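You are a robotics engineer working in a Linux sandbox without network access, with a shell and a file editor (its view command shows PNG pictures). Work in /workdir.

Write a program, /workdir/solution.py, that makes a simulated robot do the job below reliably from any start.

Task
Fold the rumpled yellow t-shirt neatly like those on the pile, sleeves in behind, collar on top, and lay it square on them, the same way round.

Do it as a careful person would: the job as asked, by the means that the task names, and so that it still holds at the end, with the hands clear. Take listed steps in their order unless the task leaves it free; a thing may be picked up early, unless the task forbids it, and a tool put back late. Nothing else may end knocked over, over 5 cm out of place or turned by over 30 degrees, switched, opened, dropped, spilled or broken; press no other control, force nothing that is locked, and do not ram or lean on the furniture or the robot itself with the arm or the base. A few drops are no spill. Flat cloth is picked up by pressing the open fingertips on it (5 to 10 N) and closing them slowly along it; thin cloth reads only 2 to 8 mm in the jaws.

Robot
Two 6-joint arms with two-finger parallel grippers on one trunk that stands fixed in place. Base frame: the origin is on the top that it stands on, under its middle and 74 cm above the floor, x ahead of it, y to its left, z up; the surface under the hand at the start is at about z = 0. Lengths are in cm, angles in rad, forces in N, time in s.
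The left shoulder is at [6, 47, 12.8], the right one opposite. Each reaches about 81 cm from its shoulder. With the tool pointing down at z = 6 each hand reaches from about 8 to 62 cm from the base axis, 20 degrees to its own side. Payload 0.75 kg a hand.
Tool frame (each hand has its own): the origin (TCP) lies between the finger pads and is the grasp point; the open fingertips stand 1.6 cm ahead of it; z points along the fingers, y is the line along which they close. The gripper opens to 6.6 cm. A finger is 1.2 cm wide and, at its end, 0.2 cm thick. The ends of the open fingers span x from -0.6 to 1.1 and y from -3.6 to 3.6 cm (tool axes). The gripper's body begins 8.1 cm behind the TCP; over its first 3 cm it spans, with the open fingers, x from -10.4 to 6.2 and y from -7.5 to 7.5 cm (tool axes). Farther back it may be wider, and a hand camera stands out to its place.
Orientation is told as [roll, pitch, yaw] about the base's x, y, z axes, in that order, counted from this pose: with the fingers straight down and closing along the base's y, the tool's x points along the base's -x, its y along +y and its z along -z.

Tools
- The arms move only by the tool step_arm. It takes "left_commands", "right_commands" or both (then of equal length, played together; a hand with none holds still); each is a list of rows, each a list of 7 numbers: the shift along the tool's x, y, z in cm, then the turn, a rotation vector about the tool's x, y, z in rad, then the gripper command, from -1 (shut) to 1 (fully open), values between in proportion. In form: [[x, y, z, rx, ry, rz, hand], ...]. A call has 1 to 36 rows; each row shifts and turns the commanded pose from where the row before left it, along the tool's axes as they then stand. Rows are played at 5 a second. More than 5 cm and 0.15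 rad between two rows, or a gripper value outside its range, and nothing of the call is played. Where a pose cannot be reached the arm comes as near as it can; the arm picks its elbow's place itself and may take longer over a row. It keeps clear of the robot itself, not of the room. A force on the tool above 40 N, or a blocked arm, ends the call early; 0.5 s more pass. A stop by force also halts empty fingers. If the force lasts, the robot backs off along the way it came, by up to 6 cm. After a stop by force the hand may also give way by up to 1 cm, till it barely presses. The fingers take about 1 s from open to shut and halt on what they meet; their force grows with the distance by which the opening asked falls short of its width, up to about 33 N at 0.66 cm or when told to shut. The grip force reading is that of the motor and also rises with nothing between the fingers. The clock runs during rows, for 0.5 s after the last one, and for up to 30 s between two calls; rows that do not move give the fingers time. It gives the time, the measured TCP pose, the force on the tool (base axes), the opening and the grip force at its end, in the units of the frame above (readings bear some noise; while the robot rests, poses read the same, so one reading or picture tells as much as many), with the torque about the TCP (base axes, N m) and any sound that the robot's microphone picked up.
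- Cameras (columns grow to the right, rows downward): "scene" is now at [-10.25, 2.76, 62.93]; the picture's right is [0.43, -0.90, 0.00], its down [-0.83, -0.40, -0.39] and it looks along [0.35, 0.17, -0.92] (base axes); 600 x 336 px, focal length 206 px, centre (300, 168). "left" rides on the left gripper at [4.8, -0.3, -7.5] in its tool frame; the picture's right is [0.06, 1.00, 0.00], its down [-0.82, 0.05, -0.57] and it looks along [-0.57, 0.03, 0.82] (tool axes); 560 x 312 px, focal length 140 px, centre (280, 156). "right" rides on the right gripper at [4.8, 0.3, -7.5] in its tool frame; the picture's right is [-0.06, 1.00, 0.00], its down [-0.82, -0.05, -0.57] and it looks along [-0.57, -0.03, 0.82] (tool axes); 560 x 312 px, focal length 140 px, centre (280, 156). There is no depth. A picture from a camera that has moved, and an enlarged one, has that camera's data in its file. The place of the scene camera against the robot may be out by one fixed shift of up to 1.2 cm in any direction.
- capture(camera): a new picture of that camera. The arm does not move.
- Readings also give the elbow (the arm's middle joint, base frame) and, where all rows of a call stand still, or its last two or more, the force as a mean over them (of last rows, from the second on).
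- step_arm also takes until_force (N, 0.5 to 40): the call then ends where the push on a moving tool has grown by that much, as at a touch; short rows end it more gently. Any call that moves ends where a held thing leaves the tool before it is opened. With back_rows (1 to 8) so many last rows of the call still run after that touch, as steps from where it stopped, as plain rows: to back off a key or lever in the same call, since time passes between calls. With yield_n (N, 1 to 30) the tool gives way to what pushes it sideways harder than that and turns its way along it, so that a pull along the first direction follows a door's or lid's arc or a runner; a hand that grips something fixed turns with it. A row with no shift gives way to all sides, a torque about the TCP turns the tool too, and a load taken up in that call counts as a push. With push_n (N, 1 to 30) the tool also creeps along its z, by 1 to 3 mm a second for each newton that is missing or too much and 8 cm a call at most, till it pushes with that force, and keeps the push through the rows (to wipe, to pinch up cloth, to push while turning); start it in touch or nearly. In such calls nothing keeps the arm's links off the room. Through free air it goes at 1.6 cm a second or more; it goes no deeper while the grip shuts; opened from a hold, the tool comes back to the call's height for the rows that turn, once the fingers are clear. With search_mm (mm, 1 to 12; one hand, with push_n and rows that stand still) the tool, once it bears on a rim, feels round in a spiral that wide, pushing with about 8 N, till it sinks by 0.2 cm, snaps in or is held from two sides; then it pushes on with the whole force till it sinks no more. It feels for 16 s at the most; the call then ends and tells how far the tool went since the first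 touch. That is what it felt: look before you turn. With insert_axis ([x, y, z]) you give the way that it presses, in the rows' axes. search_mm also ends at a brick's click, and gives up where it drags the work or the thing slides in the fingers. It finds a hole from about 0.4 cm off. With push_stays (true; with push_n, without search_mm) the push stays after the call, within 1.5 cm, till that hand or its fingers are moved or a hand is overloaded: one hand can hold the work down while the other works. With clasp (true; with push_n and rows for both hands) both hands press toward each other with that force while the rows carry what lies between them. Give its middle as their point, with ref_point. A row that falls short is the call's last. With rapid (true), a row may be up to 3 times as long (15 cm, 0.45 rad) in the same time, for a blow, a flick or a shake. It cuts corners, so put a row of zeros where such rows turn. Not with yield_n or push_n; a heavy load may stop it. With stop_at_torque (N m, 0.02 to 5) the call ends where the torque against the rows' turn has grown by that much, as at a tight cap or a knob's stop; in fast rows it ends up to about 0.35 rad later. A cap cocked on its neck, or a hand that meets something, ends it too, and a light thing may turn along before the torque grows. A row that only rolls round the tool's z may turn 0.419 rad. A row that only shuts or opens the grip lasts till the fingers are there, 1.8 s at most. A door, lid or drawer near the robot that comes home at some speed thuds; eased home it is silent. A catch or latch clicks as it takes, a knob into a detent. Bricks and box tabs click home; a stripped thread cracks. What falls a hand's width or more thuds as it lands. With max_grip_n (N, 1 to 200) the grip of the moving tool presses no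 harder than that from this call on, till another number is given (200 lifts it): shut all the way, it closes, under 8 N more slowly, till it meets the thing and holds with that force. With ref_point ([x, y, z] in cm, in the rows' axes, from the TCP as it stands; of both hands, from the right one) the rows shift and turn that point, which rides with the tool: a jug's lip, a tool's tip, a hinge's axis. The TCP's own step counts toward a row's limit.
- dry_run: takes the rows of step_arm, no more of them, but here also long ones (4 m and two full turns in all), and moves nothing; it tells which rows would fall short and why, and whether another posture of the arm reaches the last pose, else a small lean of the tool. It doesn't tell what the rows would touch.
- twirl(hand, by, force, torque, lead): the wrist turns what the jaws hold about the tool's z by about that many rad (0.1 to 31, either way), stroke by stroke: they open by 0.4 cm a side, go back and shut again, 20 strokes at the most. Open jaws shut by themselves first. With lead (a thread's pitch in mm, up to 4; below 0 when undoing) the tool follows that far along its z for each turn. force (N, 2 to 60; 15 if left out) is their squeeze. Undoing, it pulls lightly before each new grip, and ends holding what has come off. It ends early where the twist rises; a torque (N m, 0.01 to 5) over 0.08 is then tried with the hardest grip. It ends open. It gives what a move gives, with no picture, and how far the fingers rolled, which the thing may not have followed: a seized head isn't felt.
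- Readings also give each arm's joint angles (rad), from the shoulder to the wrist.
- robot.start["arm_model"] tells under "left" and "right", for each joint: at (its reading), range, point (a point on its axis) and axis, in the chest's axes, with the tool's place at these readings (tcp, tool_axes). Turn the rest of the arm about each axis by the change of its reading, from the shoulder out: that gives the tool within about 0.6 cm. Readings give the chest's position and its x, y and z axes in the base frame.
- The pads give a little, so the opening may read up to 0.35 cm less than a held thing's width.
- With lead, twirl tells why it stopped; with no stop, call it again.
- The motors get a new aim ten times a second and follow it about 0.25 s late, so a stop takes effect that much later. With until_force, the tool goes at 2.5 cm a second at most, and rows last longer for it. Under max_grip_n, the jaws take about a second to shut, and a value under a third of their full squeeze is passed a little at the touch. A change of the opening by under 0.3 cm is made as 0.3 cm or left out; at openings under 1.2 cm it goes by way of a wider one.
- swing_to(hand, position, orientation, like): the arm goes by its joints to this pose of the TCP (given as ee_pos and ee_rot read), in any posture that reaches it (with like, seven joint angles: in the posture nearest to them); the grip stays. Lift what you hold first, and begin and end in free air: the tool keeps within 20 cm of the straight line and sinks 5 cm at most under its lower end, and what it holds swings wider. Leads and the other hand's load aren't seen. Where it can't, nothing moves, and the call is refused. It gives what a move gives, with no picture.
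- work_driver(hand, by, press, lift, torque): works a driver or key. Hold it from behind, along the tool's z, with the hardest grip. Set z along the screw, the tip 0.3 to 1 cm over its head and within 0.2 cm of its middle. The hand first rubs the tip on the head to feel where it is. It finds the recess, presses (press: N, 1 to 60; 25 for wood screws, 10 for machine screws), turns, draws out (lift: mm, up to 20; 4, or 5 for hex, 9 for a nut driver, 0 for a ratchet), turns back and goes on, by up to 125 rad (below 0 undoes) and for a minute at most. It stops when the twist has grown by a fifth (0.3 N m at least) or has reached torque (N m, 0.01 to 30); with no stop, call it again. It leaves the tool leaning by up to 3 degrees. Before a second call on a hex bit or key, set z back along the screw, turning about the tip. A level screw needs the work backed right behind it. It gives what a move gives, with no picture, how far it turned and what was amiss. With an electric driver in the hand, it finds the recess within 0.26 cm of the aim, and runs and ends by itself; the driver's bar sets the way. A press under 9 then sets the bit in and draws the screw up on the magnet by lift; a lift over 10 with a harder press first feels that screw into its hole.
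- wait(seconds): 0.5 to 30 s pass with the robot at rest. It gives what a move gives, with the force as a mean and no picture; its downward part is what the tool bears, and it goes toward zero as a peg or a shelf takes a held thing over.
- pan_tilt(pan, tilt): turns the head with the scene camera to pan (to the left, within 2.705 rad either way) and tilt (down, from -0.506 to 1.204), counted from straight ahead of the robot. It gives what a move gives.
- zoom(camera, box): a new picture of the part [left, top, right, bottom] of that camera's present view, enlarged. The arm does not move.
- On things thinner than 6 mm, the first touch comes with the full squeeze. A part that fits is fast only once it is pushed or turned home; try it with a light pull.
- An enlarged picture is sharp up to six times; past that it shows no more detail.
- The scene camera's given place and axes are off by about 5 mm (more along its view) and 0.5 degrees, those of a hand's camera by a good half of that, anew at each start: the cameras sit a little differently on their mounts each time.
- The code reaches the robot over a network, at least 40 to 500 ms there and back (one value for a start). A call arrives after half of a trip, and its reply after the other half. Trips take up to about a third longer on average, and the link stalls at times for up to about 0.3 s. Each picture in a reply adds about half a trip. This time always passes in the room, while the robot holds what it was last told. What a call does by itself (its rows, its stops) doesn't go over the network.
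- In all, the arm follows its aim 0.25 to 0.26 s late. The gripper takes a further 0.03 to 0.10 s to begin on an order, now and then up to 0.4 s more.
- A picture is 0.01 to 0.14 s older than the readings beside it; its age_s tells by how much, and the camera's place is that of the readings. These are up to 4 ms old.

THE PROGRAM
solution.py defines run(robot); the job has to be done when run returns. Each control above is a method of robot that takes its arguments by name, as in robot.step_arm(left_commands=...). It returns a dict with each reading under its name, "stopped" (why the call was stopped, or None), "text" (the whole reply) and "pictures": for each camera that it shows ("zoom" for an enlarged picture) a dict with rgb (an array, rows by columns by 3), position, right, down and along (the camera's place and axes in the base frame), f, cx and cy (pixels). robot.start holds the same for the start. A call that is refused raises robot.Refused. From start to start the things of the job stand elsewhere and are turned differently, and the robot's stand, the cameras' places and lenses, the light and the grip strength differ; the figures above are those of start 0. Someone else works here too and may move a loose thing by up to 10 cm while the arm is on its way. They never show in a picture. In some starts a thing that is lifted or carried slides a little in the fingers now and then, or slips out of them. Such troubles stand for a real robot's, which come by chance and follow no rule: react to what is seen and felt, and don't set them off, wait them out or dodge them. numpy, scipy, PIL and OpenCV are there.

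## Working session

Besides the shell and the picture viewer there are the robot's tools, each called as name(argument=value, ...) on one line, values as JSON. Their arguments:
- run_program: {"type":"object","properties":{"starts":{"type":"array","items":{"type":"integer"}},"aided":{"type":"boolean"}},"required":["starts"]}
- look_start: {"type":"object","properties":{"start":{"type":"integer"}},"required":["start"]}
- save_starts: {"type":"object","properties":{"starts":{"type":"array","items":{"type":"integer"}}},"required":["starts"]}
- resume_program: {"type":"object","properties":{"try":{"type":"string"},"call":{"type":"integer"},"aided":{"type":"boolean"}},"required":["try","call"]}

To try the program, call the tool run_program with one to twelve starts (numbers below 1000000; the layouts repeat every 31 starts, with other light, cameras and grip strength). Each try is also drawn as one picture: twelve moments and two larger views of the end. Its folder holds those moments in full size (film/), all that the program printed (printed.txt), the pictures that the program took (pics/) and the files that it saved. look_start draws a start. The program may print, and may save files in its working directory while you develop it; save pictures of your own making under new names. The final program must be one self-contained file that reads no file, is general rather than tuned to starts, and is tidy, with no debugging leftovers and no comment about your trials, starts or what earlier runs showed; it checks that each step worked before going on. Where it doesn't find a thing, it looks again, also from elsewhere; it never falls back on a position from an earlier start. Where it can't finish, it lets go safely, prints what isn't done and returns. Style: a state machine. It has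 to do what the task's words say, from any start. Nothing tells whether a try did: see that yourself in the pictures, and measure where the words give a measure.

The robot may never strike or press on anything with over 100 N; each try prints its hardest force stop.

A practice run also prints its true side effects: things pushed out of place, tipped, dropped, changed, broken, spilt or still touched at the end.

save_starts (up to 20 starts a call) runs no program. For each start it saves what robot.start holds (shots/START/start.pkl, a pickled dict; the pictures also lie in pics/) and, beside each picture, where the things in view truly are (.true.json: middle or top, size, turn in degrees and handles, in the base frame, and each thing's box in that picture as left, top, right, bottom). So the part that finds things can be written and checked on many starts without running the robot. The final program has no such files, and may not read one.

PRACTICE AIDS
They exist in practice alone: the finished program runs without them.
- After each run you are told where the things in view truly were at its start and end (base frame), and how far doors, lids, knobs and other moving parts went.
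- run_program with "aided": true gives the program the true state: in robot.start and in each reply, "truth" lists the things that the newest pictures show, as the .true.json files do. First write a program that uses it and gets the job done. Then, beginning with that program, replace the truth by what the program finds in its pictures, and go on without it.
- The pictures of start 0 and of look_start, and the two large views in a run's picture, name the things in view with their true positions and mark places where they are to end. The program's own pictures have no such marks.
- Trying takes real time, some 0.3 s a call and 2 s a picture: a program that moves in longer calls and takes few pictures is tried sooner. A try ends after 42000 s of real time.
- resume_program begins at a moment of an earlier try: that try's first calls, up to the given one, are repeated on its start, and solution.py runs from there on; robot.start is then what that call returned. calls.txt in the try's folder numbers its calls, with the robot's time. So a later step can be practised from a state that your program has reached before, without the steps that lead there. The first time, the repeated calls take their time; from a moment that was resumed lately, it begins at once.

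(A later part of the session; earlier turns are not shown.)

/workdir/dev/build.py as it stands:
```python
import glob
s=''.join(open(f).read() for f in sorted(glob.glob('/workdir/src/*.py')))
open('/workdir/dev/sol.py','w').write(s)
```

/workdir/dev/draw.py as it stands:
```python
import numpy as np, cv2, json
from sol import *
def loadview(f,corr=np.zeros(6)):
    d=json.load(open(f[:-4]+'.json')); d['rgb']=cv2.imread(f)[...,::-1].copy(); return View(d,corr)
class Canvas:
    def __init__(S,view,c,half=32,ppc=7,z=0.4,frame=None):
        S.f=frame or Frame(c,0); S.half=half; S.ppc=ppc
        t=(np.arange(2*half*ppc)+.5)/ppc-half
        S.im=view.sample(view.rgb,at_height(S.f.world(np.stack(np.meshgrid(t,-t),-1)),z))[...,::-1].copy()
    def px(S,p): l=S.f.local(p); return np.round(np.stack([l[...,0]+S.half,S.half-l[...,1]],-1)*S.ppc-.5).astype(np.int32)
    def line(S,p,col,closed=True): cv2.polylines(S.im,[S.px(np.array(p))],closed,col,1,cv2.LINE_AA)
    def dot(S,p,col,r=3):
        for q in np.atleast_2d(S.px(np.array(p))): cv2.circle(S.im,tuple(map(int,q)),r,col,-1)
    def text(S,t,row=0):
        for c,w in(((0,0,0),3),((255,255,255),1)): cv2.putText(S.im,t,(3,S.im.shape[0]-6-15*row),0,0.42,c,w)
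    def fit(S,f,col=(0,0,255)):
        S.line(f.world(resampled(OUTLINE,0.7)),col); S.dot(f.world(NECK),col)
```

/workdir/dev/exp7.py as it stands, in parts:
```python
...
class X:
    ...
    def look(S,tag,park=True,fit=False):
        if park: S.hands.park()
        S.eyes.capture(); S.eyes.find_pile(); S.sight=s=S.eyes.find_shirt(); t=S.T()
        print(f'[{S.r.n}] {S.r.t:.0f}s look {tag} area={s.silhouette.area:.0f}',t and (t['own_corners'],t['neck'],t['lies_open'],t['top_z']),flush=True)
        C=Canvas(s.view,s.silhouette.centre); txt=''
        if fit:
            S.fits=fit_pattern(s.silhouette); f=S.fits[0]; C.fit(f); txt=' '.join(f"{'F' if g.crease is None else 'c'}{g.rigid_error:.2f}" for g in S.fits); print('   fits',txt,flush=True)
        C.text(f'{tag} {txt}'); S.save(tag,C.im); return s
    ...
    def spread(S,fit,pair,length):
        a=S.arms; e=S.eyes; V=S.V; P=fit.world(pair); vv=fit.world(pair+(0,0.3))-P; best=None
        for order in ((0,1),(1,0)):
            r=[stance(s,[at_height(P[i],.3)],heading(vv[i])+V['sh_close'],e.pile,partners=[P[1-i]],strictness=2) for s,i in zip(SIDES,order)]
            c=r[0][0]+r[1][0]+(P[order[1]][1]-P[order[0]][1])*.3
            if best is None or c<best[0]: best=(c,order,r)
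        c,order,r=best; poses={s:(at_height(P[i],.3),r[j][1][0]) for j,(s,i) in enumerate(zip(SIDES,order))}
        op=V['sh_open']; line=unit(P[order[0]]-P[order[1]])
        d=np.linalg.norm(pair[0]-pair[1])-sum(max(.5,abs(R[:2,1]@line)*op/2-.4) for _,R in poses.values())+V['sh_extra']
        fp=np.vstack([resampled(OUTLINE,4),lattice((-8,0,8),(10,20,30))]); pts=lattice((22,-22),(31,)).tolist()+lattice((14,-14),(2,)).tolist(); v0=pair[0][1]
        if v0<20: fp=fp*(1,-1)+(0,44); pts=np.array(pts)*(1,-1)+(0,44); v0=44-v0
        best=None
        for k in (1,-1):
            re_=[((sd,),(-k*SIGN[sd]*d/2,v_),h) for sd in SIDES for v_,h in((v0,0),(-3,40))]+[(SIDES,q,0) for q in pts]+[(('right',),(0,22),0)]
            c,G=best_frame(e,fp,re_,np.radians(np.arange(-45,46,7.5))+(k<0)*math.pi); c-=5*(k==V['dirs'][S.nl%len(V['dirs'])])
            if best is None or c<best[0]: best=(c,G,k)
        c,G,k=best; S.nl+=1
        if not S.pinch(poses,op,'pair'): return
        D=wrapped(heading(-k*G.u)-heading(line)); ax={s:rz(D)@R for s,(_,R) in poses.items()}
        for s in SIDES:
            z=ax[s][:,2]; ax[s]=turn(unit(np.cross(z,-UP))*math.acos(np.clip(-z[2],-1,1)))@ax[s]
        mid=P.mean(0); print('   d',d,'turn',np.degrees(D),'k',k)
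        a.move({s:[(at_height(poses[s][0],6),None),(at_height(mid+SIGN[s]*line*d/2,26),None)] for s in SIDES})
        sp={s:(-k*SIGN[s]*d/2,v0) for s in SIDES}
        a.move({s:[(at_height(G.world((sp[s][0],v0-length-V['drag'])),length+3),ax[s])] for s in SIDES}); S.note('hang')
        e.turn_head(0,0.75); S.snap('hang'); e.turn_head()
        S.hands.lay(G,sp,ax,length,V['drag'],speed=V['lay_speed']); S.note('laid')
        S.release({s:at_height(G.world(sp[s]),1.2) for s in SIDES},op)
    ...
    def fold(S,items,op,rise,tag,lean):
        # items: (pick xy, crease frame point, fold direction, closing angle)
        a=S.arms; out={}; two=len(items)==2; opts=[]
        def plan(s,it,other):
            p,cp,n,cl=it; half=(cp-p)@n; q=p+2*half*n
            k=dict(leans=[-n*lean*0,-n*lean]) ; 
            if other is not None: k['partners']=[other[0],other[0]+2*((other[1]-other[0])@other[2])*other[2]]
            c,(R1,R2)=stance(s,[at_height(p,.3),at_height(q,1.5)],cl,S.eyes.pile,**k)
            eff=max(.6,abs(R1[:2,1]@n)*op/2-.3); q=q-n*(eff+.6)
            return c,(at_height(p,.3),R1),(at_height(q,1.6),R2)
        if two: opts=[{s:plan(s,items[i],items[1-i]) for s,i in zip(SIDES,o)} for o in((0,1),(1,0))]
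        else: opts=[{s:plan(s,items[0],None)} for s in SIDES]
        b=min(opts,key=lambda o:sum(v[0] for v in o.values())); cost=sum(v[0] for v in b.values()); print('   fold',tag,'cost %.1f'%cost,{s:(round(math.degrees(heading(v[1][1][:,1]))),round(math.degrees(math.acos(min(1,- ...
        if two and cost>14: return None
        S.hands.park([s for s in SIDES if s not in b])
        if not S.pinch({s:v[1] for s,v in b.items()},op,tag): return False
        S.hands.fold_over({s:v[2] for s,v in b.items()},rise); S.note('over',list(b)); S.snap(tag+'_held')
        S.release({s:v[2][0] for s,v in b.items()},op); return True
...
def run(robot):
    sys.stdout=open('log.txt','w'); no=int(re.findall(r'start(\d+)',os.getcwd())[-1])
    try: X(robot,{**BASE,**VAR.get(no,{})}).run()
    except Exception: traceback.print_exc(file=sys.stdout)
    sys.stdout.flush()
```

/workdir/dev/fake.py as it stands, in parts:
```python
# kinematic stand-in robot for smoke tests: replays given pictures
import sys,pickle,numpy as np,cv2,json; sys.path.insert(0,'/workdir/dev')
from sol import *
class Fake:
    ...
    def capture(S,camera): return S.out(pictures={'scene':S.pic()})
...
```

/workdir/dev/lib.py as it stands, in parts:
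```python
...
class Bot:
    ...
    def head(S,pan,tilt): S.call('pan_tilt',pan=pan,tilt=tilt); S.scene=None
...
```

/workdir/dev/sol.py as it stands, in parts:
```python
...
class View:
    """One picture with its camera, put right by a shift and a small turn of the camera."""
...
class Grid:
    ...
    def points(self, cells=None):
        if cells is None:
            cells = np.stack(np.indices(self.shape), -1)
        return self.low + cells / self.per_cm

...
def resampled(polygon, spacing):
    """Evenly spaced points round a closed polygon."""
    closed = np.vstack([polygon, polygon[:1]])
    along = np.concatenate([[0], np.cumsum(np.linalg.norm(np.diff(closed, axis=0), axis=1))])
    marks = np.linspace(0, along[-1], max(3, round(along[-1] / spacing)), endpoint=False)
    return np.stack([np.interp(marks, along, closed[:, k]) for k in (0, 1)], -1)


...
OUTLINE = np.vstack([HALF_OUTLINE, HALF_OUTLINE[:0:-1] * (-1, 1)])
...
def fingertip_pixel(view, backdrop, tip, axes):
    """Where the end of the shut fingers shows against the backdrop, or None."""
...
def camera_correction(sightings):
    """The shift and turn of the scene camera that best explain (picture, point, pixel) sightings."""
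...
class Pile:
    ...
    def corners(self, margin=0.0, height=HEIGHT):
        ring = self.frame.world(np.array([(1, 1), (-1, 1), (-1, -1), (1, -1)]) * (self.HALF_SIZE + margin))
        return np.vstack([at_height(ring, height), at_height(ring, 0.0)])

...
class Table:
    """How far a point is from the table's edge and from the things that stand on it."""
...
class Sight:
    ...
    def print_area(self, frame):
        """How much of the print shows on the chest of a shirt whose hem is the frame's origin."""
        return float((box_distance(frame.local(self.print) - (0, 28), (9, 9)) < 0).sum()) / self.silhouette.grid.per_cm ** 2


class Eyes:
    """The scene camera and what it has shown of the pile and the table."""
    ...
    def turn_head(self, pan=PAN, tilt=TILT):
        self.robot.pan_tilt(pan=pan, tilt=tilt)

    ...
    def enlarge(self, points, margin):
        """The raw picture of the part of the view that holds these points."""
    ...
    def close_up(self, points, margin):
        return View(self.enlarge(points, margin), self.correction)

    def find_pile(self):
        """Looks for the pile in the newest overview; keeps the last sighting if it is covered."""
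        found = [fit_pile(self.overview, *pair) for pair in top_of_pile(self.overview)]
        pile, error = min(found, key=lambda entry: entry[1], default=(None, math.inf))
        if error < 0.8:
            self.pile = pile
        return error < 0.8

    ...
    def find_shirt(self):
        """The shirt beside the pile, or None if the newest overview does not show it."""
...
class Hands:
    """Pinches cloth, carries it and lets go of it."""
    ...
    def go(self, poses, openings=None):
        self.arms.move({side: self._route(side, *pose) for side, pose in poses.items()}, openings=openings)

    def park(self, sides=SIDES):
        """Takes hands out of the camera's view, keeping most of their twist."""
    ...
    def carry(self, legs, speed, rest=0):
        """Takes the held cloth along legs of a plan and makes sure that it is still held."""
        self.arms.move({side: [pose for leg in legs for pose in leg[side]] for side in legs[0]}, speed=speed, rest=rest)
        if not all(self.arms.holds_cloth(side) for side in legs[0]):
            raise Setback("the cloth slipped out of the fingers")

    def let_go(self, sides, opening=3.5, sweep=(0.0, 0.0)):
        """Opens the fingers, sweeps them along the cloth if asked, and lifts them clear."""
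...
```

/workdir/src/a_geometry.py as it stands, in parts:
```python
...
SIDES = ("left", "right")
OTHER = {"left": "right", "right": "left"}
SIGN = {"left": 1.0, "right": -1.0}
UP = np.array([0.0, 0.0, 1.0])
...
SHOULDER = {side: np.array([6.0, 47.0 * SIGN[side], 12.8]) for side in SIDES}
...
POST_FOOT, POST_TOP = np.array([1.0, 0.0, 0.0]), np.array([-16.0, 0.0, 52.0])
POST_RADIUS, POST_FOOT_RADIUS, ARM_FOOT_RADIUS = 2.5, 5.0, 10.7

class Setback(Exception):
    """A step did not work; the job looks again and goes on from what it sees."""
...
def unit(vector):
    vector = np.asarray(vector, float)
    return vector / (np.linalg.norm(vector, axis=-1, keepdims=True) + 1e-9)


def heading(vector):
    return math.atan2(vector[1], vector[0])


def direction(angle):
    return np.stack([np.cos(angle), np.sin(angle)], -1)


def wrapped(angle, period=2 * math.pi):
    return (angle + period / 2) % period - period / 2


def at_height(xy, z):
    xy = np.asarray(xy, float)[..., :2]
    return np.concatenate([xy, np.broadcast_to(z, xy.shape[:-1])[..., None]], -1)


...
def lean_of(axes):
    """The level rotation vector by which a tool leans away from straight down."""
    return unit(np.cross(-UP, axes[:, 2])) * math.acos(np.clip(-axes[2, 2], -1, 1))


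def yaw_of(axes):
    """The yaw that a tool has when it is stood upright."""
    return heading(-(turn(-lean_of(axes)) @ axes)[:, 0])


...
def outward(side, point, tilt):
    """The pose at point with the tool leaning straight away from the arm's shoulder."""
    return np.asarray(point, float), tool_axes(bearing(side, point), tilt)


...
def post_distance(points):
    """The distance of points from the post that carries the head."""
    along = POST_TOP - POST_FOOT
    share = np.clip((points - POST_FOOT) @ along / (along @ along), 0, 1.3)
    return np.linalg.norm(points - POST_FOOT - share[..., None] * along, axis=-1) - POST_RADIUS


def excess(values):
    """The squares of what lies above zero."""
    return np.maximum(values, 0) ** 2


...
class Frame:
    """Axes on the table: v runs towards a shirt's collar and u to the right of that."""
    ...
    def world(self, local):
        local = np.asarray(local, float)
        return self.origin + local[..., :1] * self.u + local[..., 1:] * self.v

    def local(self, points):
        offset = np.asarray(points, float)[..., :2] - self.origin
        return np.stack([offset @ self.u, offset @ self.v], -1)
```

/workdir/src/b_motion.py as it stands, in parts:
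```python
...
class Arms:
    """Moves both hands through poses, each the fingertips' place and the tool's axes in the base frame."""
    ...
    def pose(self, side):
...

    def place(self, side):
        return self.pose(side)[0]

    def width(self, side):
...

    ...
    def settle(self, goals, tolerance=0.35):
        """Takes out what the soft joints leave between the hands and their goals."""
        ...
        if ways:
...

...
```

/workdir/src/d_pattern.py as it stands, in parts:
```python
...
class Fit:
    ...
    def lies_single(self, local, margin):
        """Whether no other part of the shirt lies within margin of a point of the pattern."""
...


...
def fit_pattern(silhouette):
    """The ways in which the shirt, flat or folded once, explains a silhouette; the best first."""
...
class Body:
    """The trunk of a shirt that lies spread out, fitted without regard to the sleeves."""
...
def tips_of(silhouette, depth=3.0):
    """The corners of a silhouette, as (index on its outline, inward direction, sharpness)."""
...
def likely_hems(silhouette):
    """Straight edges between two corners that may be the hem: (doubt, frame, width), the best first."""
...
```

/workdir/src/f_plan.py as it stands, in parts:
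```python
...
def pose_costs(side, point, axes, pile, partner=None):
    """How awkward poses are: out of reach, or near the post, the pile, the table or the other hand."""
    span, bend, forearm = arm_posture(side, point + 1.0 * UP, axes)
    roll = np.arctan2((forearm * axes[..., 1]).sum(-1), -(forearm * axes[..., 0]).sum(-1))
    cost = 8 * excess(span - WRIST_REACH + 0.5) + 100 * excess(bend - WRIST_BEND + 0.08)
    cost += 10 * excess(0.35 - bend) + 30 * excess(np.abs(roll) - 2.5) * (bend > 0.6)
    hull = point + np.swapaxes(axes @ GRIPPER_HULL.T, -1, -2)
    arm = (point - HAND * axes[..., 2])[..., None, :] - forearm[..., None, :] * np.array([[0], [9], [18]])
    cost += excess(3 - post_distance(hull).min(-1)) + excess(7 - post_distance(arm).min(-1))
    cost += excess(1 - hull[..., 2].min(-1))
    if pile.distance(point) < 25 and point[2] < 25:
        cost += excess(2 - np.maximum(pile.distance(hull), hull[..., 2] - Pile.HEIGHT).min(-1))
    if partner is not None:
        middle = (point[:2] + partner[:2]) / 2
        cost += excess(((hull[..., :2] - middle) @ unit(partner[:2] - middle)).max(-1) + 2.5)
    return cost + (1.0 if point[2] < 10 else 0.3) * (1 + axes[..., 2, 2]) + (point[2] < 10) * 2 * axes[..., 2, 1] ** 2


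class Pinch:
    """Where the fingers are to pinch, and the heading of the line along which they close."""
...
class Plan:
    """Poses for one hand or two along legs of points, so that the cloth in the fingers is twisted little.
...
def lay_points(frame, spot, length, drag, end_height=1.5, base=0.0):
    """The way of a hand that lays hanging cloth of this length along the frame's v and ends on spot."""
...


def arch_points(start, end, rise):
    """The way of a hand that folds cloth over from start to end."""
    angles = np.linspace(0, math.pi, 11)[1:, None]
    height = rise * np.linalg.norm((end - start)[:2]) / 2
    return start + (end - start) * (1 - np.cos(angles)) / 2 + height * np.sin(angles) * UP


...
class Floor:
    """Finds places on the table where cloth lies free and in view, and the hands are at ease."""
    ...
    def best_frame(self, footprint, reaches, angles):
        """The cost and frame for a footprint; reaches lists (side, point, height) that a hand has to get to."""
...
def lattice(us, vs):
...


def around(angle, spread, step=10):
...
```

View /workdir/view/a.png

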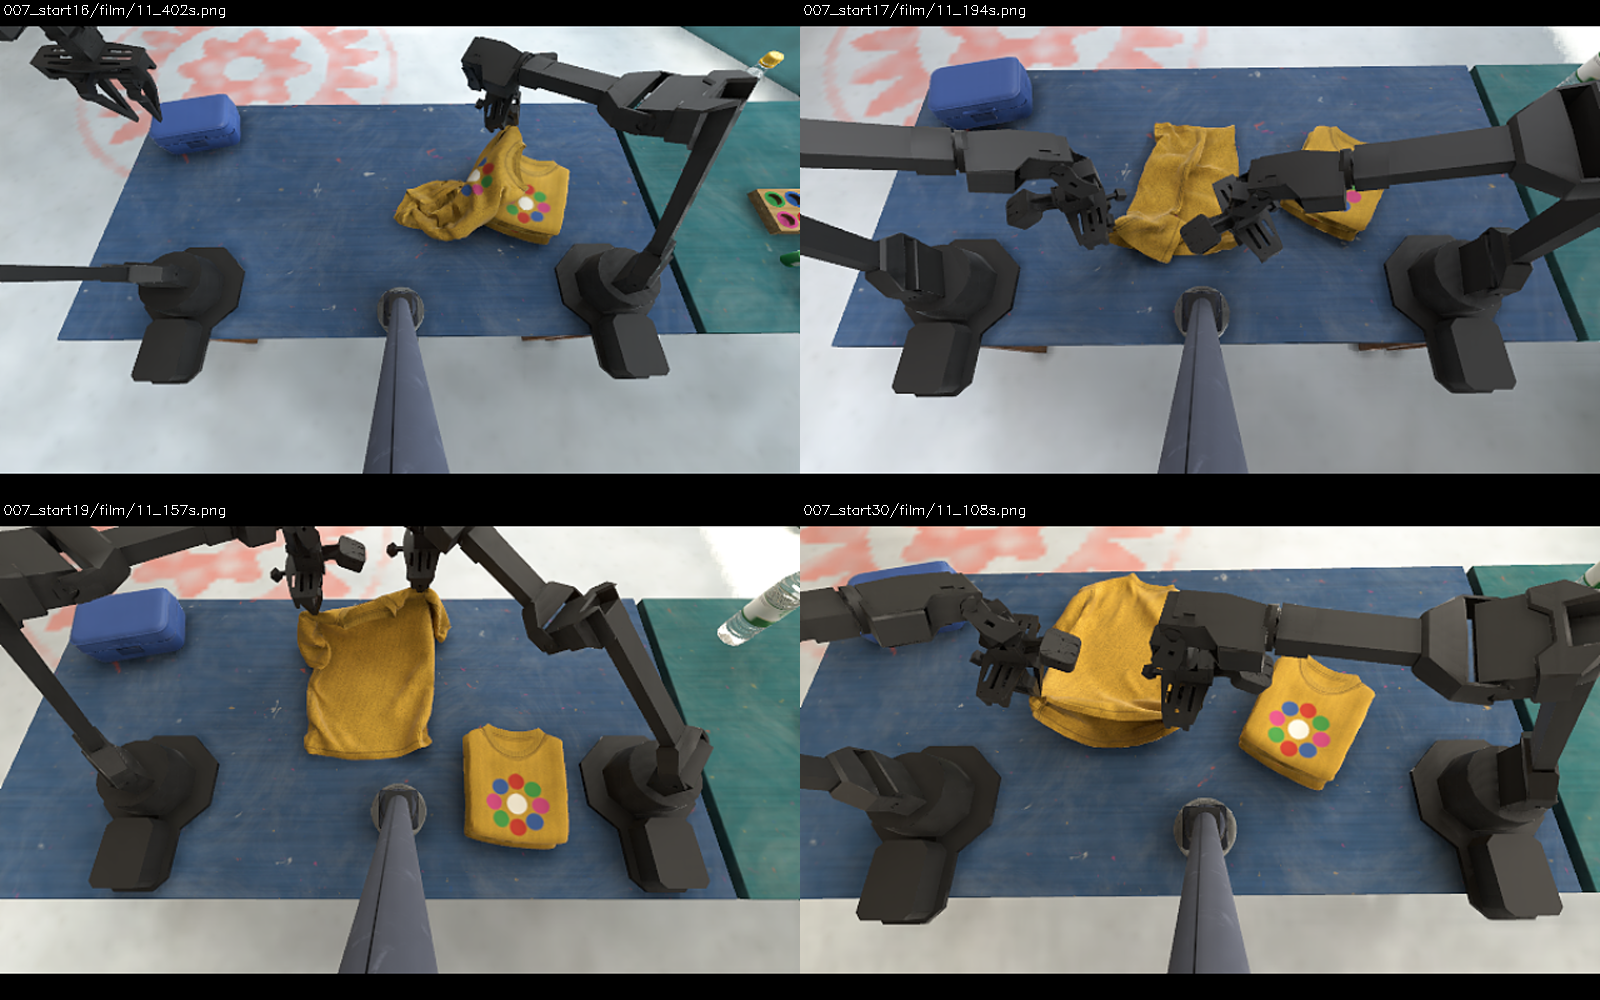

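```bash
cd /workdir; python - <<'E'
def sub(f,a,b):
    s=open(f).read(); assert a in s,(f,a); open(f,'w').write(s.replace(a,b))
sub('src/a_geometry.py','''    """The distance of points from the post that carries the head."""
    along = POST_TOP - POST_FOOT
    share = np.clip((points - POST_FOOT) @ along / (along @ along), 0, 1.3)
    return np.linalg.norm(points - POST_FOOT - share[..., None] * along, axis=-1) - POST_RADIUS
''','''    """The distance of points from the head and the post that carries it."""
    along = POST_TOP - POST_FOOT
    share = np.clip((points - POST_FOOT) @ along / (along @ along), 0, 1)
    return np.minimum(np.linalg.norm(points - POST_FOOT - share[..., None] * along, axis=-1) - POST_RADIUS,
                      np.linalg.norm(points - HEAD, axis=-1) - HEAD_RADIUS)
''')
sub('src/a_geometry.py','POST_RADIUS, POST_FOOT_RADIUS','HEAD, HEAD_RADIUS = np.array([-14.0, 0.0, 61.0]), 9.0\nPOST_RADIUS, POST_FOOT_RADIUS')
sub('src/f_plan.py','''    cost += 10 * excess(0.35 - bend) + 30 * excess(np.abs(roll) - 2.5) * (bend > 0.6)
''','''    sideways = unit(np.cross(UP, forearm))
    droop = (np.cross(sideways, forearm) * axes[..., 2]).sum(-1)
    cost += 30 * excess(0.3 - droop) + 30 * excess(np.abs(roll) - 2.5)
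''')
sub('src/f_plan.py','''def arch_points(''','''def lift_points(starts, ends, count=6):
    """Ways on which two hands rise early, turn about each other and keep the cloth between them spread."""
    share = np.linspace(0, 1, count + 1)[1:]
    first, last = (pair["left"] - pair["right"] for pair in (starts, ends))
    angles = heading(first) + share ** 1.5 * wrapped(heading(last) - heading(first))
    spans = np.interp(share, (0, 1), (np.linalg.norm(first[:2]), np.linalg.norm(last[:2])))
    start, end = sum(starts.values()) / 2, sum(ends.values()) / 2
    middles = start + (end - start) * np.stack([share ** 1.5, share ** 1.5, 1 - (1 - share) ** 2], -1)
    return {side: middles + at_height(SIGN[side] * spans[:, None] / 2 * direction(angles), 0.0) for side in SIDES}


def arch_points(''')
E
python dev/build.py
cat > dev/spy.py <<'E'
import sys,os,re,time,pickle,traceback; sys.path.insert(0,'/workdir/dev')
from draw import *
np.set_printoptions(precision=1,suppress=True,linewidth=200)
class Spy:
    def __init__(S,r): S.r=r; S.start=r.start; S.Refused=r.Refused; S.n=0; S.truth=r.start.get('truth'); S.t=r.start.get('time',0); S.last=None
    def __getattr__(S,k):
        f=getattr(S.r,k)
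        def g(**a):
            o=f(**a); S.n+=1; S.t=o.get('time',S.t)
            if k=='step_arm': S.last=o
            if o.get('truth') : S.truth=o['truth']
            if o.get('stopped'): print('   STOP',S.n,o['stopped'],flush=True)
            return o
        return g
class Dbg:
    k=0
    def note(S,tag,sides=SIDES,q=False):
        a=S.arms; o=f'[{S.r.n}] {S.r.t:.0f}s/{time.time()-S.t0:.0f} {tag}'
        for s in sides:
            o+=f" | {s[0]} {a.place(s)} e={a.place(s)-a.aim[s][0]} w={a.width(s)}"
            if q: o+=f" q={np.array(a.reading[s+'_joint angles'])[[0,1,3,4,5,6]]} F={np.array(a.reading[s+'_ft_force'])}"
        print(o,flush=True)
    def T(S):
        for t in S.r.truth or []:
            if t['name']=='yellow t-shirt': return t
    def save(S,tag,im): S.k+=1; cv2.imwrite(f'd{S.k:02d}_{tag}.png',im)
    def snap(S,tag,pt=None,m=20,hands=()):
        e=S.eyes
        if pt is None: S.save(tag,e.capture().rgb[:,130:470,::-1].copy())
        else:
            e.turn_head(0,0.85); e.capture(); S.save(tag,e.enlarge(np.array([pt+m*UP*.7,pt-m*UP*.7]),m*.6)['rgb'][:,132:468,::-1].copy()); e.turn_head()
        for s in hands: S.save(tag+'_'+s,S.r.capture(camera=s)['pictures'][s]['rgb'][:,100:460,::-1].copy())
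E
cat > dev/exp8.py <<'E'
from spy import *
H=math.pi/2
class X(Dbg):
    def __init__(S,robot,V):
        S.r=Spy(robot); S.V=V; S.arms=Arms(S.r); S.eyes=Eyes(S.r); S.hands=Hands(S.arms); S.t0=time.time()
        S.expected=None; S.corner_for=None; S.nre=0; S.nhem=0; S.F=None; S.dots=[]
    def look(S,tag,park=True,F=None):
        if park: S.hands.park()
        S.eyes.capture(); S.eyes.find_pile(); S.sight=s=S.eyes.find_shirt(); t=S.T()
        if s is None: raise Setback('no shirt')
        print(f'[{S.r.n}] {S.r.t:.0f}s look {tag} area={s.silhouette.area:.0f}',t and (t['own_corners'],t['neck'],t['lies_open'],t['top_z']),flush=True)
        if F is None: C=Canvas(s.view,s.silhouette.centre)
        else:
            C=Canvas(s.view,None,26,9,.8,Frame(F.world((0,22)),F.angle))
            for u in(-9.3,9.3): C.line(F.world([(u,0),(u,44)]),(255,255,255),False)
            l=F.local(s.silhouette.outline); print('   edges',' '.join(f"{v}:{x.min():.1f},{x.max():.1f}" for v in(2,10,18,24,30,36,40) for x in [l[np.abs(l[:,1]-v)<.5,0]] if len(x)),'v',np.percentile(l[np.abs(l[:,0])<7,1],[20,80]))
        for p,c in S.dots: C.dot(p[:2],c)
        S.dots=[]; S.save(tag,C.im); return s.silhouette
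    def calibrate(S):
        e=S.eyes; e.turn_head(); S.hands.go(Hands.REST,dict.fromkeys(SIDES,0.0)); bg=e.capture(); L=[]
        for x,y,t in ((18,28,.6),(45,25,.1)):
            S.hands.go({s:outward(s,(x,y*SIGN[s],11),t) for s in SIDES})
            for s in SIDES:
                tip,R=S.arms.pose(s); p=e.enlarge(tip,7); m=fingertip_pixel(View(p),bg,tip,R)
                if m is not None: L.append((p,tip,m))
        e.correction,err=camera_correction(L); print('cal',len(L),e.correction[:3],err,list(e.correction))
        S.hands.park(); e.table=Table(e.capture()); e.find_pile(); S.floor=Floor(e); S.pile_side='left' if e.pile.frame.origin[1]>0 else 'right'
    def plan(S,starts,legs,tw=1.): return Plan(S.eyes.pile,starts,legs,tw)
    def pinch(S,plan,op,tag,sides=None):
        poses={s:p for s,p in plan.starts.items() if sides is None or s in sides}
        print('   plan',tag,'cost %.1f'%plan.cost,{s:[(round(math.degrees(yaw_of(R))),round(math.degrees(np.linalg.norm(lean_of(R))))) for _,R in [plan.starts[s]]+[l[s][-1] for l in plan.legs]] for s in plan.starts},flush=True)
        S.hands.pinch(poses,op); S.note('pinch '+tag,list(poses)); S.dots+=[(S.arms.place(s),(0,0,255)) for s in poses]
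    def lay_legs(S,first,G,spots,length,drag,**k):
        lay={s:lay_points(G,spots[s],length,drag,**k) for s in SIDES}
        up={s:at_height(first[s],max(first[s][2],6)+1) for s in SIDES}; lift=lift_points(up,{s:lay[s][0] for s in SIDES})
        return [{s:np.vstack([up[s],lift[s]]) for s in SIDES},{s:lay[s][1:] for s in SIDES}]
    def shake_out(S,sil):
        a=S.arms; e=S.eyes
        tips=sorted(tips_of(sil),key=lambda t:-(0.3*t[2]+np.linalg.norm(sil.outline[t[0]]-sil.centre))); k,inw,_=tips[S.nre%min(3,len(tips))]; S.nre+=1
        pin=Pinch(sil.outline[k]+2.3*inw,heading(inw)+H,0.5,0.7); opts=[]
        for s in SIDES:
            c,F=S.floor.best_frame(lattice((-6,0,6),np.arange(-50,1,6.25)),[(s,(0,0),0),(OTHER[s],(0,-48),0),(OTHER[s],(0,-36),0),(s,(0,-55),53)],around(SIGN[s]*H,45,15))
            lay=lay_points(F,(0,0),52,3,end_height=6); g=pin.point
            P=S.plan({s:pin},[{s:np.array([at_height(g,14),at_height((3*g+lay[0])/4,38),lay[0]])},{s:lay[1:]}],0.1); opts.append((c+P.cost+4*(s==S.pile_side),s,F,P))
        c,s,F,P=min(opts,key=lambda o:o[0]); o=OTHER[s]; print('   trail',[round(x[0],1) for x in opts],F.origin,np.degrees(F.angle))
        S.pinch(P,4,'tip'); S.hands.carry(P.legs[:1],4.5,rest=3); S.note('up',[s],1); S.hands.carry(P.legs[1:],4)
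        sil=S.look('trail',False); l=F.local(sil.outline); tip=sil.outline[l[:,1].argmin()]
        near=sil.grid.points()[sil.mask]; near=near[np.linalg.norm(near-tip,axis=1)<4]; inw=unit(near.mean(0)-tip); pin=Pinch(tip+2.0*inw,heading(inw)+H,0.3,1)
        d=min(np.linalg.norm(a.place(s)-pin.point)+S.V['stretch'],51); opts=[]; print('   d',d)
        for k in (1,-1):
            sp={sd:(-k*SIGN[sd]*d/2,0) for sd in SIDES}
            c,G=S.floor.best_frame(lattice(np.linspace(-d/2,d/2,7),(-28,-21,-14,-7,0)),[(sd,sp[sd],0) for sd in SIDES]+[(sd,(sp[sd][0],-36),32) for sd in SIDES]+[(sd,(0,-24),0) for sd in SIDES],around((k<0)*math.pi,45,15)); opts.append((c,G,sp))
        c,G,sp=min(opts,key=lambda o:o[0])
        P=S.plan({s:a.aim[s],o:pin},S.lay_legs({s:a.aim[s][0],o:pin.point},G,sp,31,5),0.3)
        S.pinch(P,3.2,'low',[o]); S.hands.carry(P.legs[:1],4,rest=3); S.note('hang',q=1); S.hands.carry(P.legs[1:],3.5); S.hands.let_go(SIDES)
    def side_pair(S,sil):
        if sil.area<600: return None
        fits=fit_pattern(sil); print('   fits',[(f.crease is None,round(f.rigid_error,2)) for f in fits]); tips=tips_of(sil)
        def snap(p,lim):
            k,inw,_=min(tips,key=lambda t:np.linalg.norm(sil.outline[t[0]]-p))
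            return (sil.outline[k]+2.4*inw,heading(inw)+H) if np.linalg.norm(sil.outline[k]-p)<lim else None
        f=fits[0]
        if f.rigid_error>1.3: return None
        for g in (1,-1):
            h,c=snap(f.world((g*15.3,0)),5),snap(f.world((g*24.5,33)),3.5)
            if h and c and f.lies_single((g*22,32),1) and np.linalg.norm(f.world((15.3,0))-f.world((-15.3,0)))>9 and 25<np.linalg.norm(h[0]-c[0])<37: return h,c
    def side_lay(S,h,c):
        d=min(np.linalg.norm(h[0]-c[0])+2,34); opts=[]
        for hs in SIDES:
            pins={hs:Pinch(h[0],h[1],.3,.5),OTHER[hs]:Pinch(c[0],c[1],.3,.5)}; line=unit(pins['left'].point-pins['right'].point)
            if line[1]<-.45: continue
            for k in (1,-1):
                sp={sd:(-k*SIGN[sd]*d/2,0) for sd in SIDES}; uh=sp[hs][0]
                cost,G=S.floor.best_frame(lattice(np.linspace(1.1*uh,-1.4*uh,7),(-30,-22,-15,-7,1)),[(sd,sp[sd],0) for sd in SIDES]+[(sd,(sp[sd][0],-40),34) for sd in SIDES]+[(sd,(uh,v),0) for sd in SIDES for v in(0,-27)],around((k<0)*math.pi,20,10))
                P=S.plan(pins,S.lay_legs({s:p.point for s,p in pins.items()},G,sp,33,7),.3); opts.append((cost+P.cost,P,G,uh))
        cost,P,G,uh=min(opts,key=lambda o:o[0]); print('   side',[round(o[0],1) for o in opts])
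        S.pinch(P,3.5,'side'); S.hands.carry(P.legs[:1],4,rest=3); S.note('hang',q=1); S.snap('sidehang'); S.hands.carry(P.legs[1:],3.5); S.hands.let_go(SIDES); S.expected=G.world((1.1*uh,-13))
    def final_frame(S,d):
        k=1 if S.eyes.pile.frame.v[0]>0 else -1; sp={s:(-k*SIGN[s]*d/2,0) for s in SIDES}
        fp=np.vstack([resampled(OUTLINE,4),lattice((-8,0,8),(10,20,30))])*(1,-1)+(0,2)
        re_=[(s,(sp[s][0]*f,v),h) for s in SIDES for f,v,h in((1,0,0),(1,-47,43),(1.7,-31,0),(-.2,-31,0),(.3,0,0),(.5,-38,0))]
        c,G=S.floor.best_frame(fp,re_,around((k<0)*math.pi,30,5)); return c,G,sp,k
    def swap_plan(S,starts,first,d):
        opts=[]; t=SIGN[S.pile_side]*H
        for g in (1,-1):
            sp={s:(g*SIGN[s]*d/2,0) for s in SIDES}
            c,G=S.floor.best_frame(lattice(np.linspace(-16,16,5),(-26,-18,-9,2)),[(s,sp[o],0) for s in SIDES for o in SIDES]+[(s,(sp[s][0],-27),23) for s in SIDES],around(t,10,10))
            P=S.plan(starts,S.lay_legs(first,G,sp,22,5),.3); opts.append((c+P.cost,P))
        return min(opts,key=lambda o:o[0])
    def swap(S,P):
        S.hands.carry(P.legs[:1],4,rest=1); S.hands.carry(P.legs[1:],3); S.note('swaplaid',q=1); S.corner_for={OTHER[s]:S.arms.place(s)[:2] for s in SIDES}; S.expected=sum(S.corner_for.values())/2; S.hands.let_go(SIDES)
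    def hem_lay(S,F,w):
        a=S.arms; d=float(np.clip(w-3.5,22,26.4)); c0,G,sp,k=S.final_frame(d); pa=S.sight.print_area(F); g=k*(1 if pa<12 else -1)
        if S.corner_for: g=1 if F.local(S.corner_for['left'])[0]>0 else -1
        S.corner_for=None; opts=[]; S.nhem+=1
        for gg in (g,-g):
            pins={s:Pinch(F.world((gg*SIGN[s]*(w/2-2),1.9)),F.angle,.3,3) for s in SIDES}; first={s:p.point for s,p in pins.items()}
            if unit(first['left']-first['right'])[1]<-.5: continue
            if gg==g: P=S.plan(pins,S.lay_legs(first,G,sp,42,S.V['drag'])); opts.append((P.cost,P,True))
            else: c,P=S.swap_plan(pins,first,d); opts.append((c+20,P,False))
        c,P,final=min(opts,key=lambda o:o[0]); print('   hem print',pa,'w',w,'frame',round(c0,1),G.origin,np.degrees(G.angle),[(round(o[0],1),o[2]) for o in opts])
        S.pinch(P,3.5,'hem')
        if not final: S.swap(P); return None
        for attempt in range(2):
            S.hands.carry(P.legs[:1],4,rest=4); S.note('hang',q=1); S.hands.carry(P.legs[1:],S.V['lay_speed']); S.note('laid',q=1)
            B0=Frame(G.world((0,2.5)),G.angle+math.pi); sil=S.look('laid',False,B0); B=Body(sil,B0); l=B.frame.local(sil.outline); out=[(g*l[(l[:,1]>25)&(l[:,1]<39),0]).max() for g in(1,-1)]; pa=S.sight.print_area(B.frame)
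            print('   body %.2f'%B.error,(100*B.strain).round(),'sleeves',np.array(out),'print',pa,'hands',[B.frame.local(a.place(s)) for s in SIDES],flush=True)
            now={s:a.aim[s] for s in SIDES}; first={s:a.aim[s][0] for s in SIDES}
            if pa>12: S.swap(S.swap_plan(now,first,d)[1]); return None
            if B.error<.6 and np.abs(B.strain).max()<.08 and min(out)>17.5: return B
            if attempt==0: P=S.plan(now,S.lay_legs(first,G,sp,42,S.V['drag']+2))
        if S.nhem>1 and B.error<.9: return B
        S.hands.let_go(SIDES); S.expected=B0.origin
    def flap(S,B,g,edge,W,loss,rise,brush,tag):
        # edge: silhouette point in the body's frame
        F=B.frame; op=S.V['op']; uc=g*edge[0]-op/2+.6; um=uc-op/2; ue=2*W-um+loss
        pin=Pinch(F.world((g*uc,edge[1])),F.angle+H,.3,6); end=at_height(F.world((g*ue,edge[1])),S.V['zend'])
        P=min((S.plan({s:pin},[{s:arch_points(at_height(pin.point,1),end,rise)}],3) for s in SIDES),key=lambda P:P.cost+.02*np.linalg.norm(pin.point-SHOULDER[list(P.starts)[0]])); s=list(P.starts)[0]
        S.hands.park([OTHER[s]]); S.pinch(P,op,tag); S.hands.carry(P.legs,S.V['fold_speed']); S.arms.settle({s:end}); S.dots.append((S.arms.place(s),(255,0,0)))
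        print(f'   flap {tag} g={g} W={W} rise={rise} brush={brush} edge={edge} put={F.local(S.arms.place(s))} z={S.arms.place(s)[2]:.1f}',flush=True)
        S.hands.let_go([s],op,-g*brush*F.u); S.hands.park([s])
    def edge(S,F,g,v0,v1):
        l=F.local(S.sight.silhouette.outline); l=l[(l[:,1]>v0)&(l[:,1]<v1)]; return l[(g*l[:,0]).argmax()]
    def fold_back(S,B,starts,vm,loss,op):
        F=B.frame; a=S.arms; vf=F.local(B.world((0,43.5)))[1]-22.5; pts={s:p.point if isinstance(p,Pinch) else p[0] for s,p in starts.items()}
        ends={s:at_height(F.world((F.local(p)[0],2*vf-vm-loss)),2.2) for s,p in pts.items()}
        P=S.plan(starts,[{s:arch_points(at_height(pts[s],1.2),ends[s],.9) for s in SIDES}],3)
        if isinstance(starts['left'],Pinch): S.pinch(P,op,'half')
        S.hands.carry(P.legs,3); a.settle(ends); S.dots+=[(a.place(s),(255,0,0)) for s in SIDES]; S.note('halved'); S.hands.let_go(SIDES,op,1.5*F.v)
    def folds(S,B):
        V=S.V; F=B.frame; a=S.arms; r=V['rise']; b=V['brush']
        if V['kind'][0]=='H':
            S.fold_back(B,{s:a.aim[s] for s in SIDES},np.mean([F.local(a.place(s))[1] for s in SIDES])+.5,1.5,3.5); sil=S.look('half',F=F)
            l=F.local(sil.outline); vf=np.percentile(l[np.abs(l[:,0])<12,1],20); low=(vf+2,vf+3); Wl,ll,ls=8.8,2,2
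        else: S.hands.let_go(SIDES,3.5,-1.5*F.v); S.look('flat',F=F); low=(2.5,3.5); Wl,ll,ls=8.2,1.2,1.2
        for j,g in enumerate((1,-1)):
            for what in V['order']:
                if what=='h': S.flap(B,g,S.edge(F,g,*low),Wl,ll,r[j],b[j],f'h{g}')
                else: S.flap(B,g,S.edge(F,g,30,33.5),9.3,ls,r[j],b[j],f's{g}')
                S.look(f'{what}{g}',F=F)
        if V['kind']=='SA':
            l=F.local(S.sight.silhouette.outline); lo=np.percentile(l[(np.abs(l[:,0])<7)&(l[:,1]<10),1],50); x=l[(l[:,1]>lo+2)&(l[:,1]<lo+4),0]; u0=(x.max()+x.min())/2; hw=max(5.2,(x.max()-x.min())/2-2.5)
            g=1 if F.u[1]>0 else -1
            S.fold_back(B,{s:Pinch(F.world((u0+g*SIGN[s]*hw,lo+1.4)),F.angle,.5,6) for s in SIDES},lo+3.4,2.5,4); S.look('packet',F=F)
    def transfer(S,F):
        a=S.arms; e=S.eyes; V=S.V; kind=V['kind'][1]; l=F.local(S.sight.silhouette.outline); Pf=e.pile.frame; g=1 if F.u[1]>0 else -1; gp=1 if Pf.u[1]>0 else -1
        mid=l[np.abs(l[:,0])<7,1]; lo,hi=np.percentile(mid,[20,80]); L=hi-lo; v=(lo+3,lo+6) if kind=='A' else (hi-6,hi-3); x=l[(l[:,1]>v[0])&(l[:,1]<v[1]),0]; u0=(x.max()+x.min())/2; w=(x.max()-x.min())/2; print('   packet',lo,hi,u0,w)
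        if kind=='A': hw,vp,cl,op=max(5.2,w-2.6),lo+V['inset'],F.angle,5.; G=Frame(Pf.world((0,-L/2+1.2)),Pf.angle+math.pi); pivot=hi; gs=-gp
        elif kind=='C': hw,vp,cl,op=w-1.4,hi-3.3,F.angle+H,4.5; G=Frame(Pf.world((0,L/2-3.3)),Pf.angle); pivot=lo; gs=gp
        else: hw,vp,cl,op=max(5.2,w-2.2),hi-2,F.angle,4.; pivot=lo
        pins={s:Pinch(F.world((u0+g*SIGN[s]*hw,vp)),cl,.8,6) for s in SIDES}; r=abs(pivot-vp)
        th=np.radians((20,40,60,75))[:,None]; up={s:at_height(p.point[:2]+F.v*(pivot-vp)*(1-np.cos(th))*(1 if kind!='B' else .4),(1+r*np.sin(th))[:,0]) for s,p in pins.items()}
        if kind=='B':
            prof=[(13,42.5),(6,38.5),(-2,33.5),(-11,25.5),(-13,21.5)]+[(-10.3+19.3*math.cos(t),1.8+18*math.sin(t)) for t in np.radians((85,68,51,34,17,0))]
            lay={s:np.array([at_height(Pf.world((gp*SIGN[s]*hw,v_)),6.2+h) for v_,h in prof]) for s in SIDES}
        else: lay={s:lay_points(G,(gs*SIGN[s]*hw,0),r+.5,V['tdrag'],end_height=2,base=6.2) for s in SIDES}
        legs=[up,lift_points({s:up[s][-1] for s in SIDES},{s:lay[s][0]+2*UP for s in SIDES}),lay]
        P=S.plan(pins,legs,2); S.pinch(P,op,'packet'); c=lambda:(a.place('left')+a.place('right'))/2-r/2*UP
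        S.hands.carry(P.legs[:1],2.5); S.note('lifted',q=1); S.hands.carry(P.legs[1:2],2.5,rest=3); S.note('above',q=1); S.snap('above',c(),r,['right'])
        S.hands.carry(P.legs[2:],2); a.settle({s:lay[s][-1] for s in SIDES}); S.note('onpile',q=1); S.snap('onpile')
        S.hands.let_go(SIDES,op-1); S.hands.park(); e.capture()
        v=e.close_up(at_height(Pf.origin,7),17); C=Canvas(v,Pf.origin,20,11,7.5,Pf); C.line(e.pile.corners()[:4],(0,0,255)); S.save('end',C.im); t=S.T(); print('END',t,'local',t and Pf.local(np.array(t['own_corners']+[t['neck']])),flush=True)
    def run(S):
        S.calibrate(); loop=0
        while S.r.t<S.V['cap']:
            try:
                sil=S.look(f'L{loop}'); loop+=1; hems=[(c-5*(S.expected is not None and np.linalg.norm(F.origin-S.expected)<9),F,w) for c,F,w in likely_hems(sil)]; S.expected=None
                hems.sort(key=lambda h:h[0]); print('   hems',[round(h[0],1) for h in hems[:3]])
                if hems and hems[0][0]<3.5:
                    B=S.hem_lay(*hems[0][1:])
                    if B: break
                    continue
                S.corner_for=None; pair=S.side_pair(sil)
                if pair: S.side_lay(*pair)
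                else: S.shake_out(sil)
            except Setback as x:
                S.note('SETBACK '+str(x),q=1); print(S.r.last.get('text','')[:400]); S.snap('setback'); S.hands.let_go(SIDES)
        else: return
        S.folds(B); S.transfer(B.frame)
BASE=dict(cap=235,stretch=4,drag=5,lay_speed=3,op=3.2,zend=1.6,fold_speed=2,rise=(.8,1.),brush=(0,3),order='hs',kind='SA',inset=1.3,tdrag=3)
VAR={2:dict(),5:dict(order='sh',brush=(3,0),inset=2.3,lay_speed=4.5),14:dict(rise=(.9,.65),op=2.4,drag=8),24:dict(rise=(1.1,.9),brush=(3,3),fold_speed=3.5,zend=2.2),
 4:dict(kind='HA'),9:dict(kind='HA',order='sh',brush=(3,0),inset=2.3,drag=8),15:dict(kind='HA',rise=(.9,.65),lay_speed=4.5,zend=2.2),25:dict(kind='HA',order='sh',rise=(1.1,.9),fold_speed=3.5),
 21:dict(kind='HC',rise=(.9,.9),zend=2.2),28:dict(kind='HC',order='sh',rise=(1,.8),lay_speed=2),0:dict(kind='SB',rise=(.9,.9),order='sh'),11:dict(kind='SB',rise=(1,.8),op=2.4,lay_speed=2)}
def run(robot):
    sys.stdout=open('log.txt','w'); no=int(re.findall(r'start(\d+)',os.getcwd())[-1]); x=X(robot,{**BASE,**VAR.get(no,{})})
    try: x.run()
    except Exception: traceback.print_exc(file=sys.stdout); x.note('CRASH',q=1); print((x.r.last or {}).get('text','')[:400])
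    sys.stdout.flush()
E
cat > /tmp/ft/t.py <<'E'
import sys; sys.path.insert(0,'/workdir/dev')
from fake import *; import exp8
from exp8 import *
exp8.camera_correction=lambda L:(np.zeros(6),0)
X.snap=lambda *a,**k:None
def fold(P,p,q):
    n=unit(np.array([-(q-p)[1],(q-p)[0]])); c=np.array([heading(n),p@n]); return c
for no in (2,4,21,0):
    r=Fake(int(sys.argv[1])); x=X(r,{**BASE,**VAR[no]}); x.calibrate(); sil=x.look('a'); t=time.time()
    if no==2:
        x.shake_out(sil); print('T',time.time()-t); t=time.time()
        x.side_lay((np.array([42,-10.]),0),(np.array([14,10.]),1.)); print('T',time.time()-t)
    r.shape=Frame((27,-6),1.5).world(OUTLINE); sil=x.look('b'); c,F,w=likely_hems(sil)[0]; print(c,F.origin,F.angle,w)
    _,G,_,_=x.final_frame(26); r.shape=Frame(G.world((0,2)),G.angle+math.pi).world(OUTLINE); t=time.time()
    B=x.hem_lay(F,w); print('T',time.time()-t)
    if no==2:
        x.swap(x.swap_plan({s:x.arms.aim[s] for s in SIDES},{s:x.arms.aim[s][0] for s in SIDES},26)[1])
    x.folds(B); r.shape=B.frame.world(np.array([(-9.3,21*(no!=0)),(9.3,21*(no!=0)),(9.3,43),(-9.3,43)])); x.look('p'); x.transfer(B.frame)
E
ls runs | grep 006; cd /tmp/ft; rm -f *.png; python t.py 14 2>&1 | cut -c1-220 | grep -v "look\|edges"
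```

```text
006_start0
006_start1
006_start10
006_start13
006_start18
006_start19
006_start2
006_start23
006_start25
006_start28
006_start30
006_start5
Traceback (most recent call last):
  File "/tmp/ft/t.py", line 9, in <module>
  File "/workdir/dev/fake.py", line 7, in __init__
    S.start=pickle.load(open(f'/workdir/shots/{s}/start.pkl','rb')); S.D=pickle.load(open(f'/workdir/runs/006_start{s}/D.pkl','rb')); S.R={k:v for k,v in S.start.items() if k!='pictures'}; S.t=0; S.shape=shape; S.maxspan
                                                                                     ~~~~^^^^^^^^^^^^^^^^^^^^^^^^^^^^^^^^^^^^^^^^^^
FileNotFoundError: [Errno 2] No such file or directory: '/workdir/runs/006_start14/D.pkl'
```

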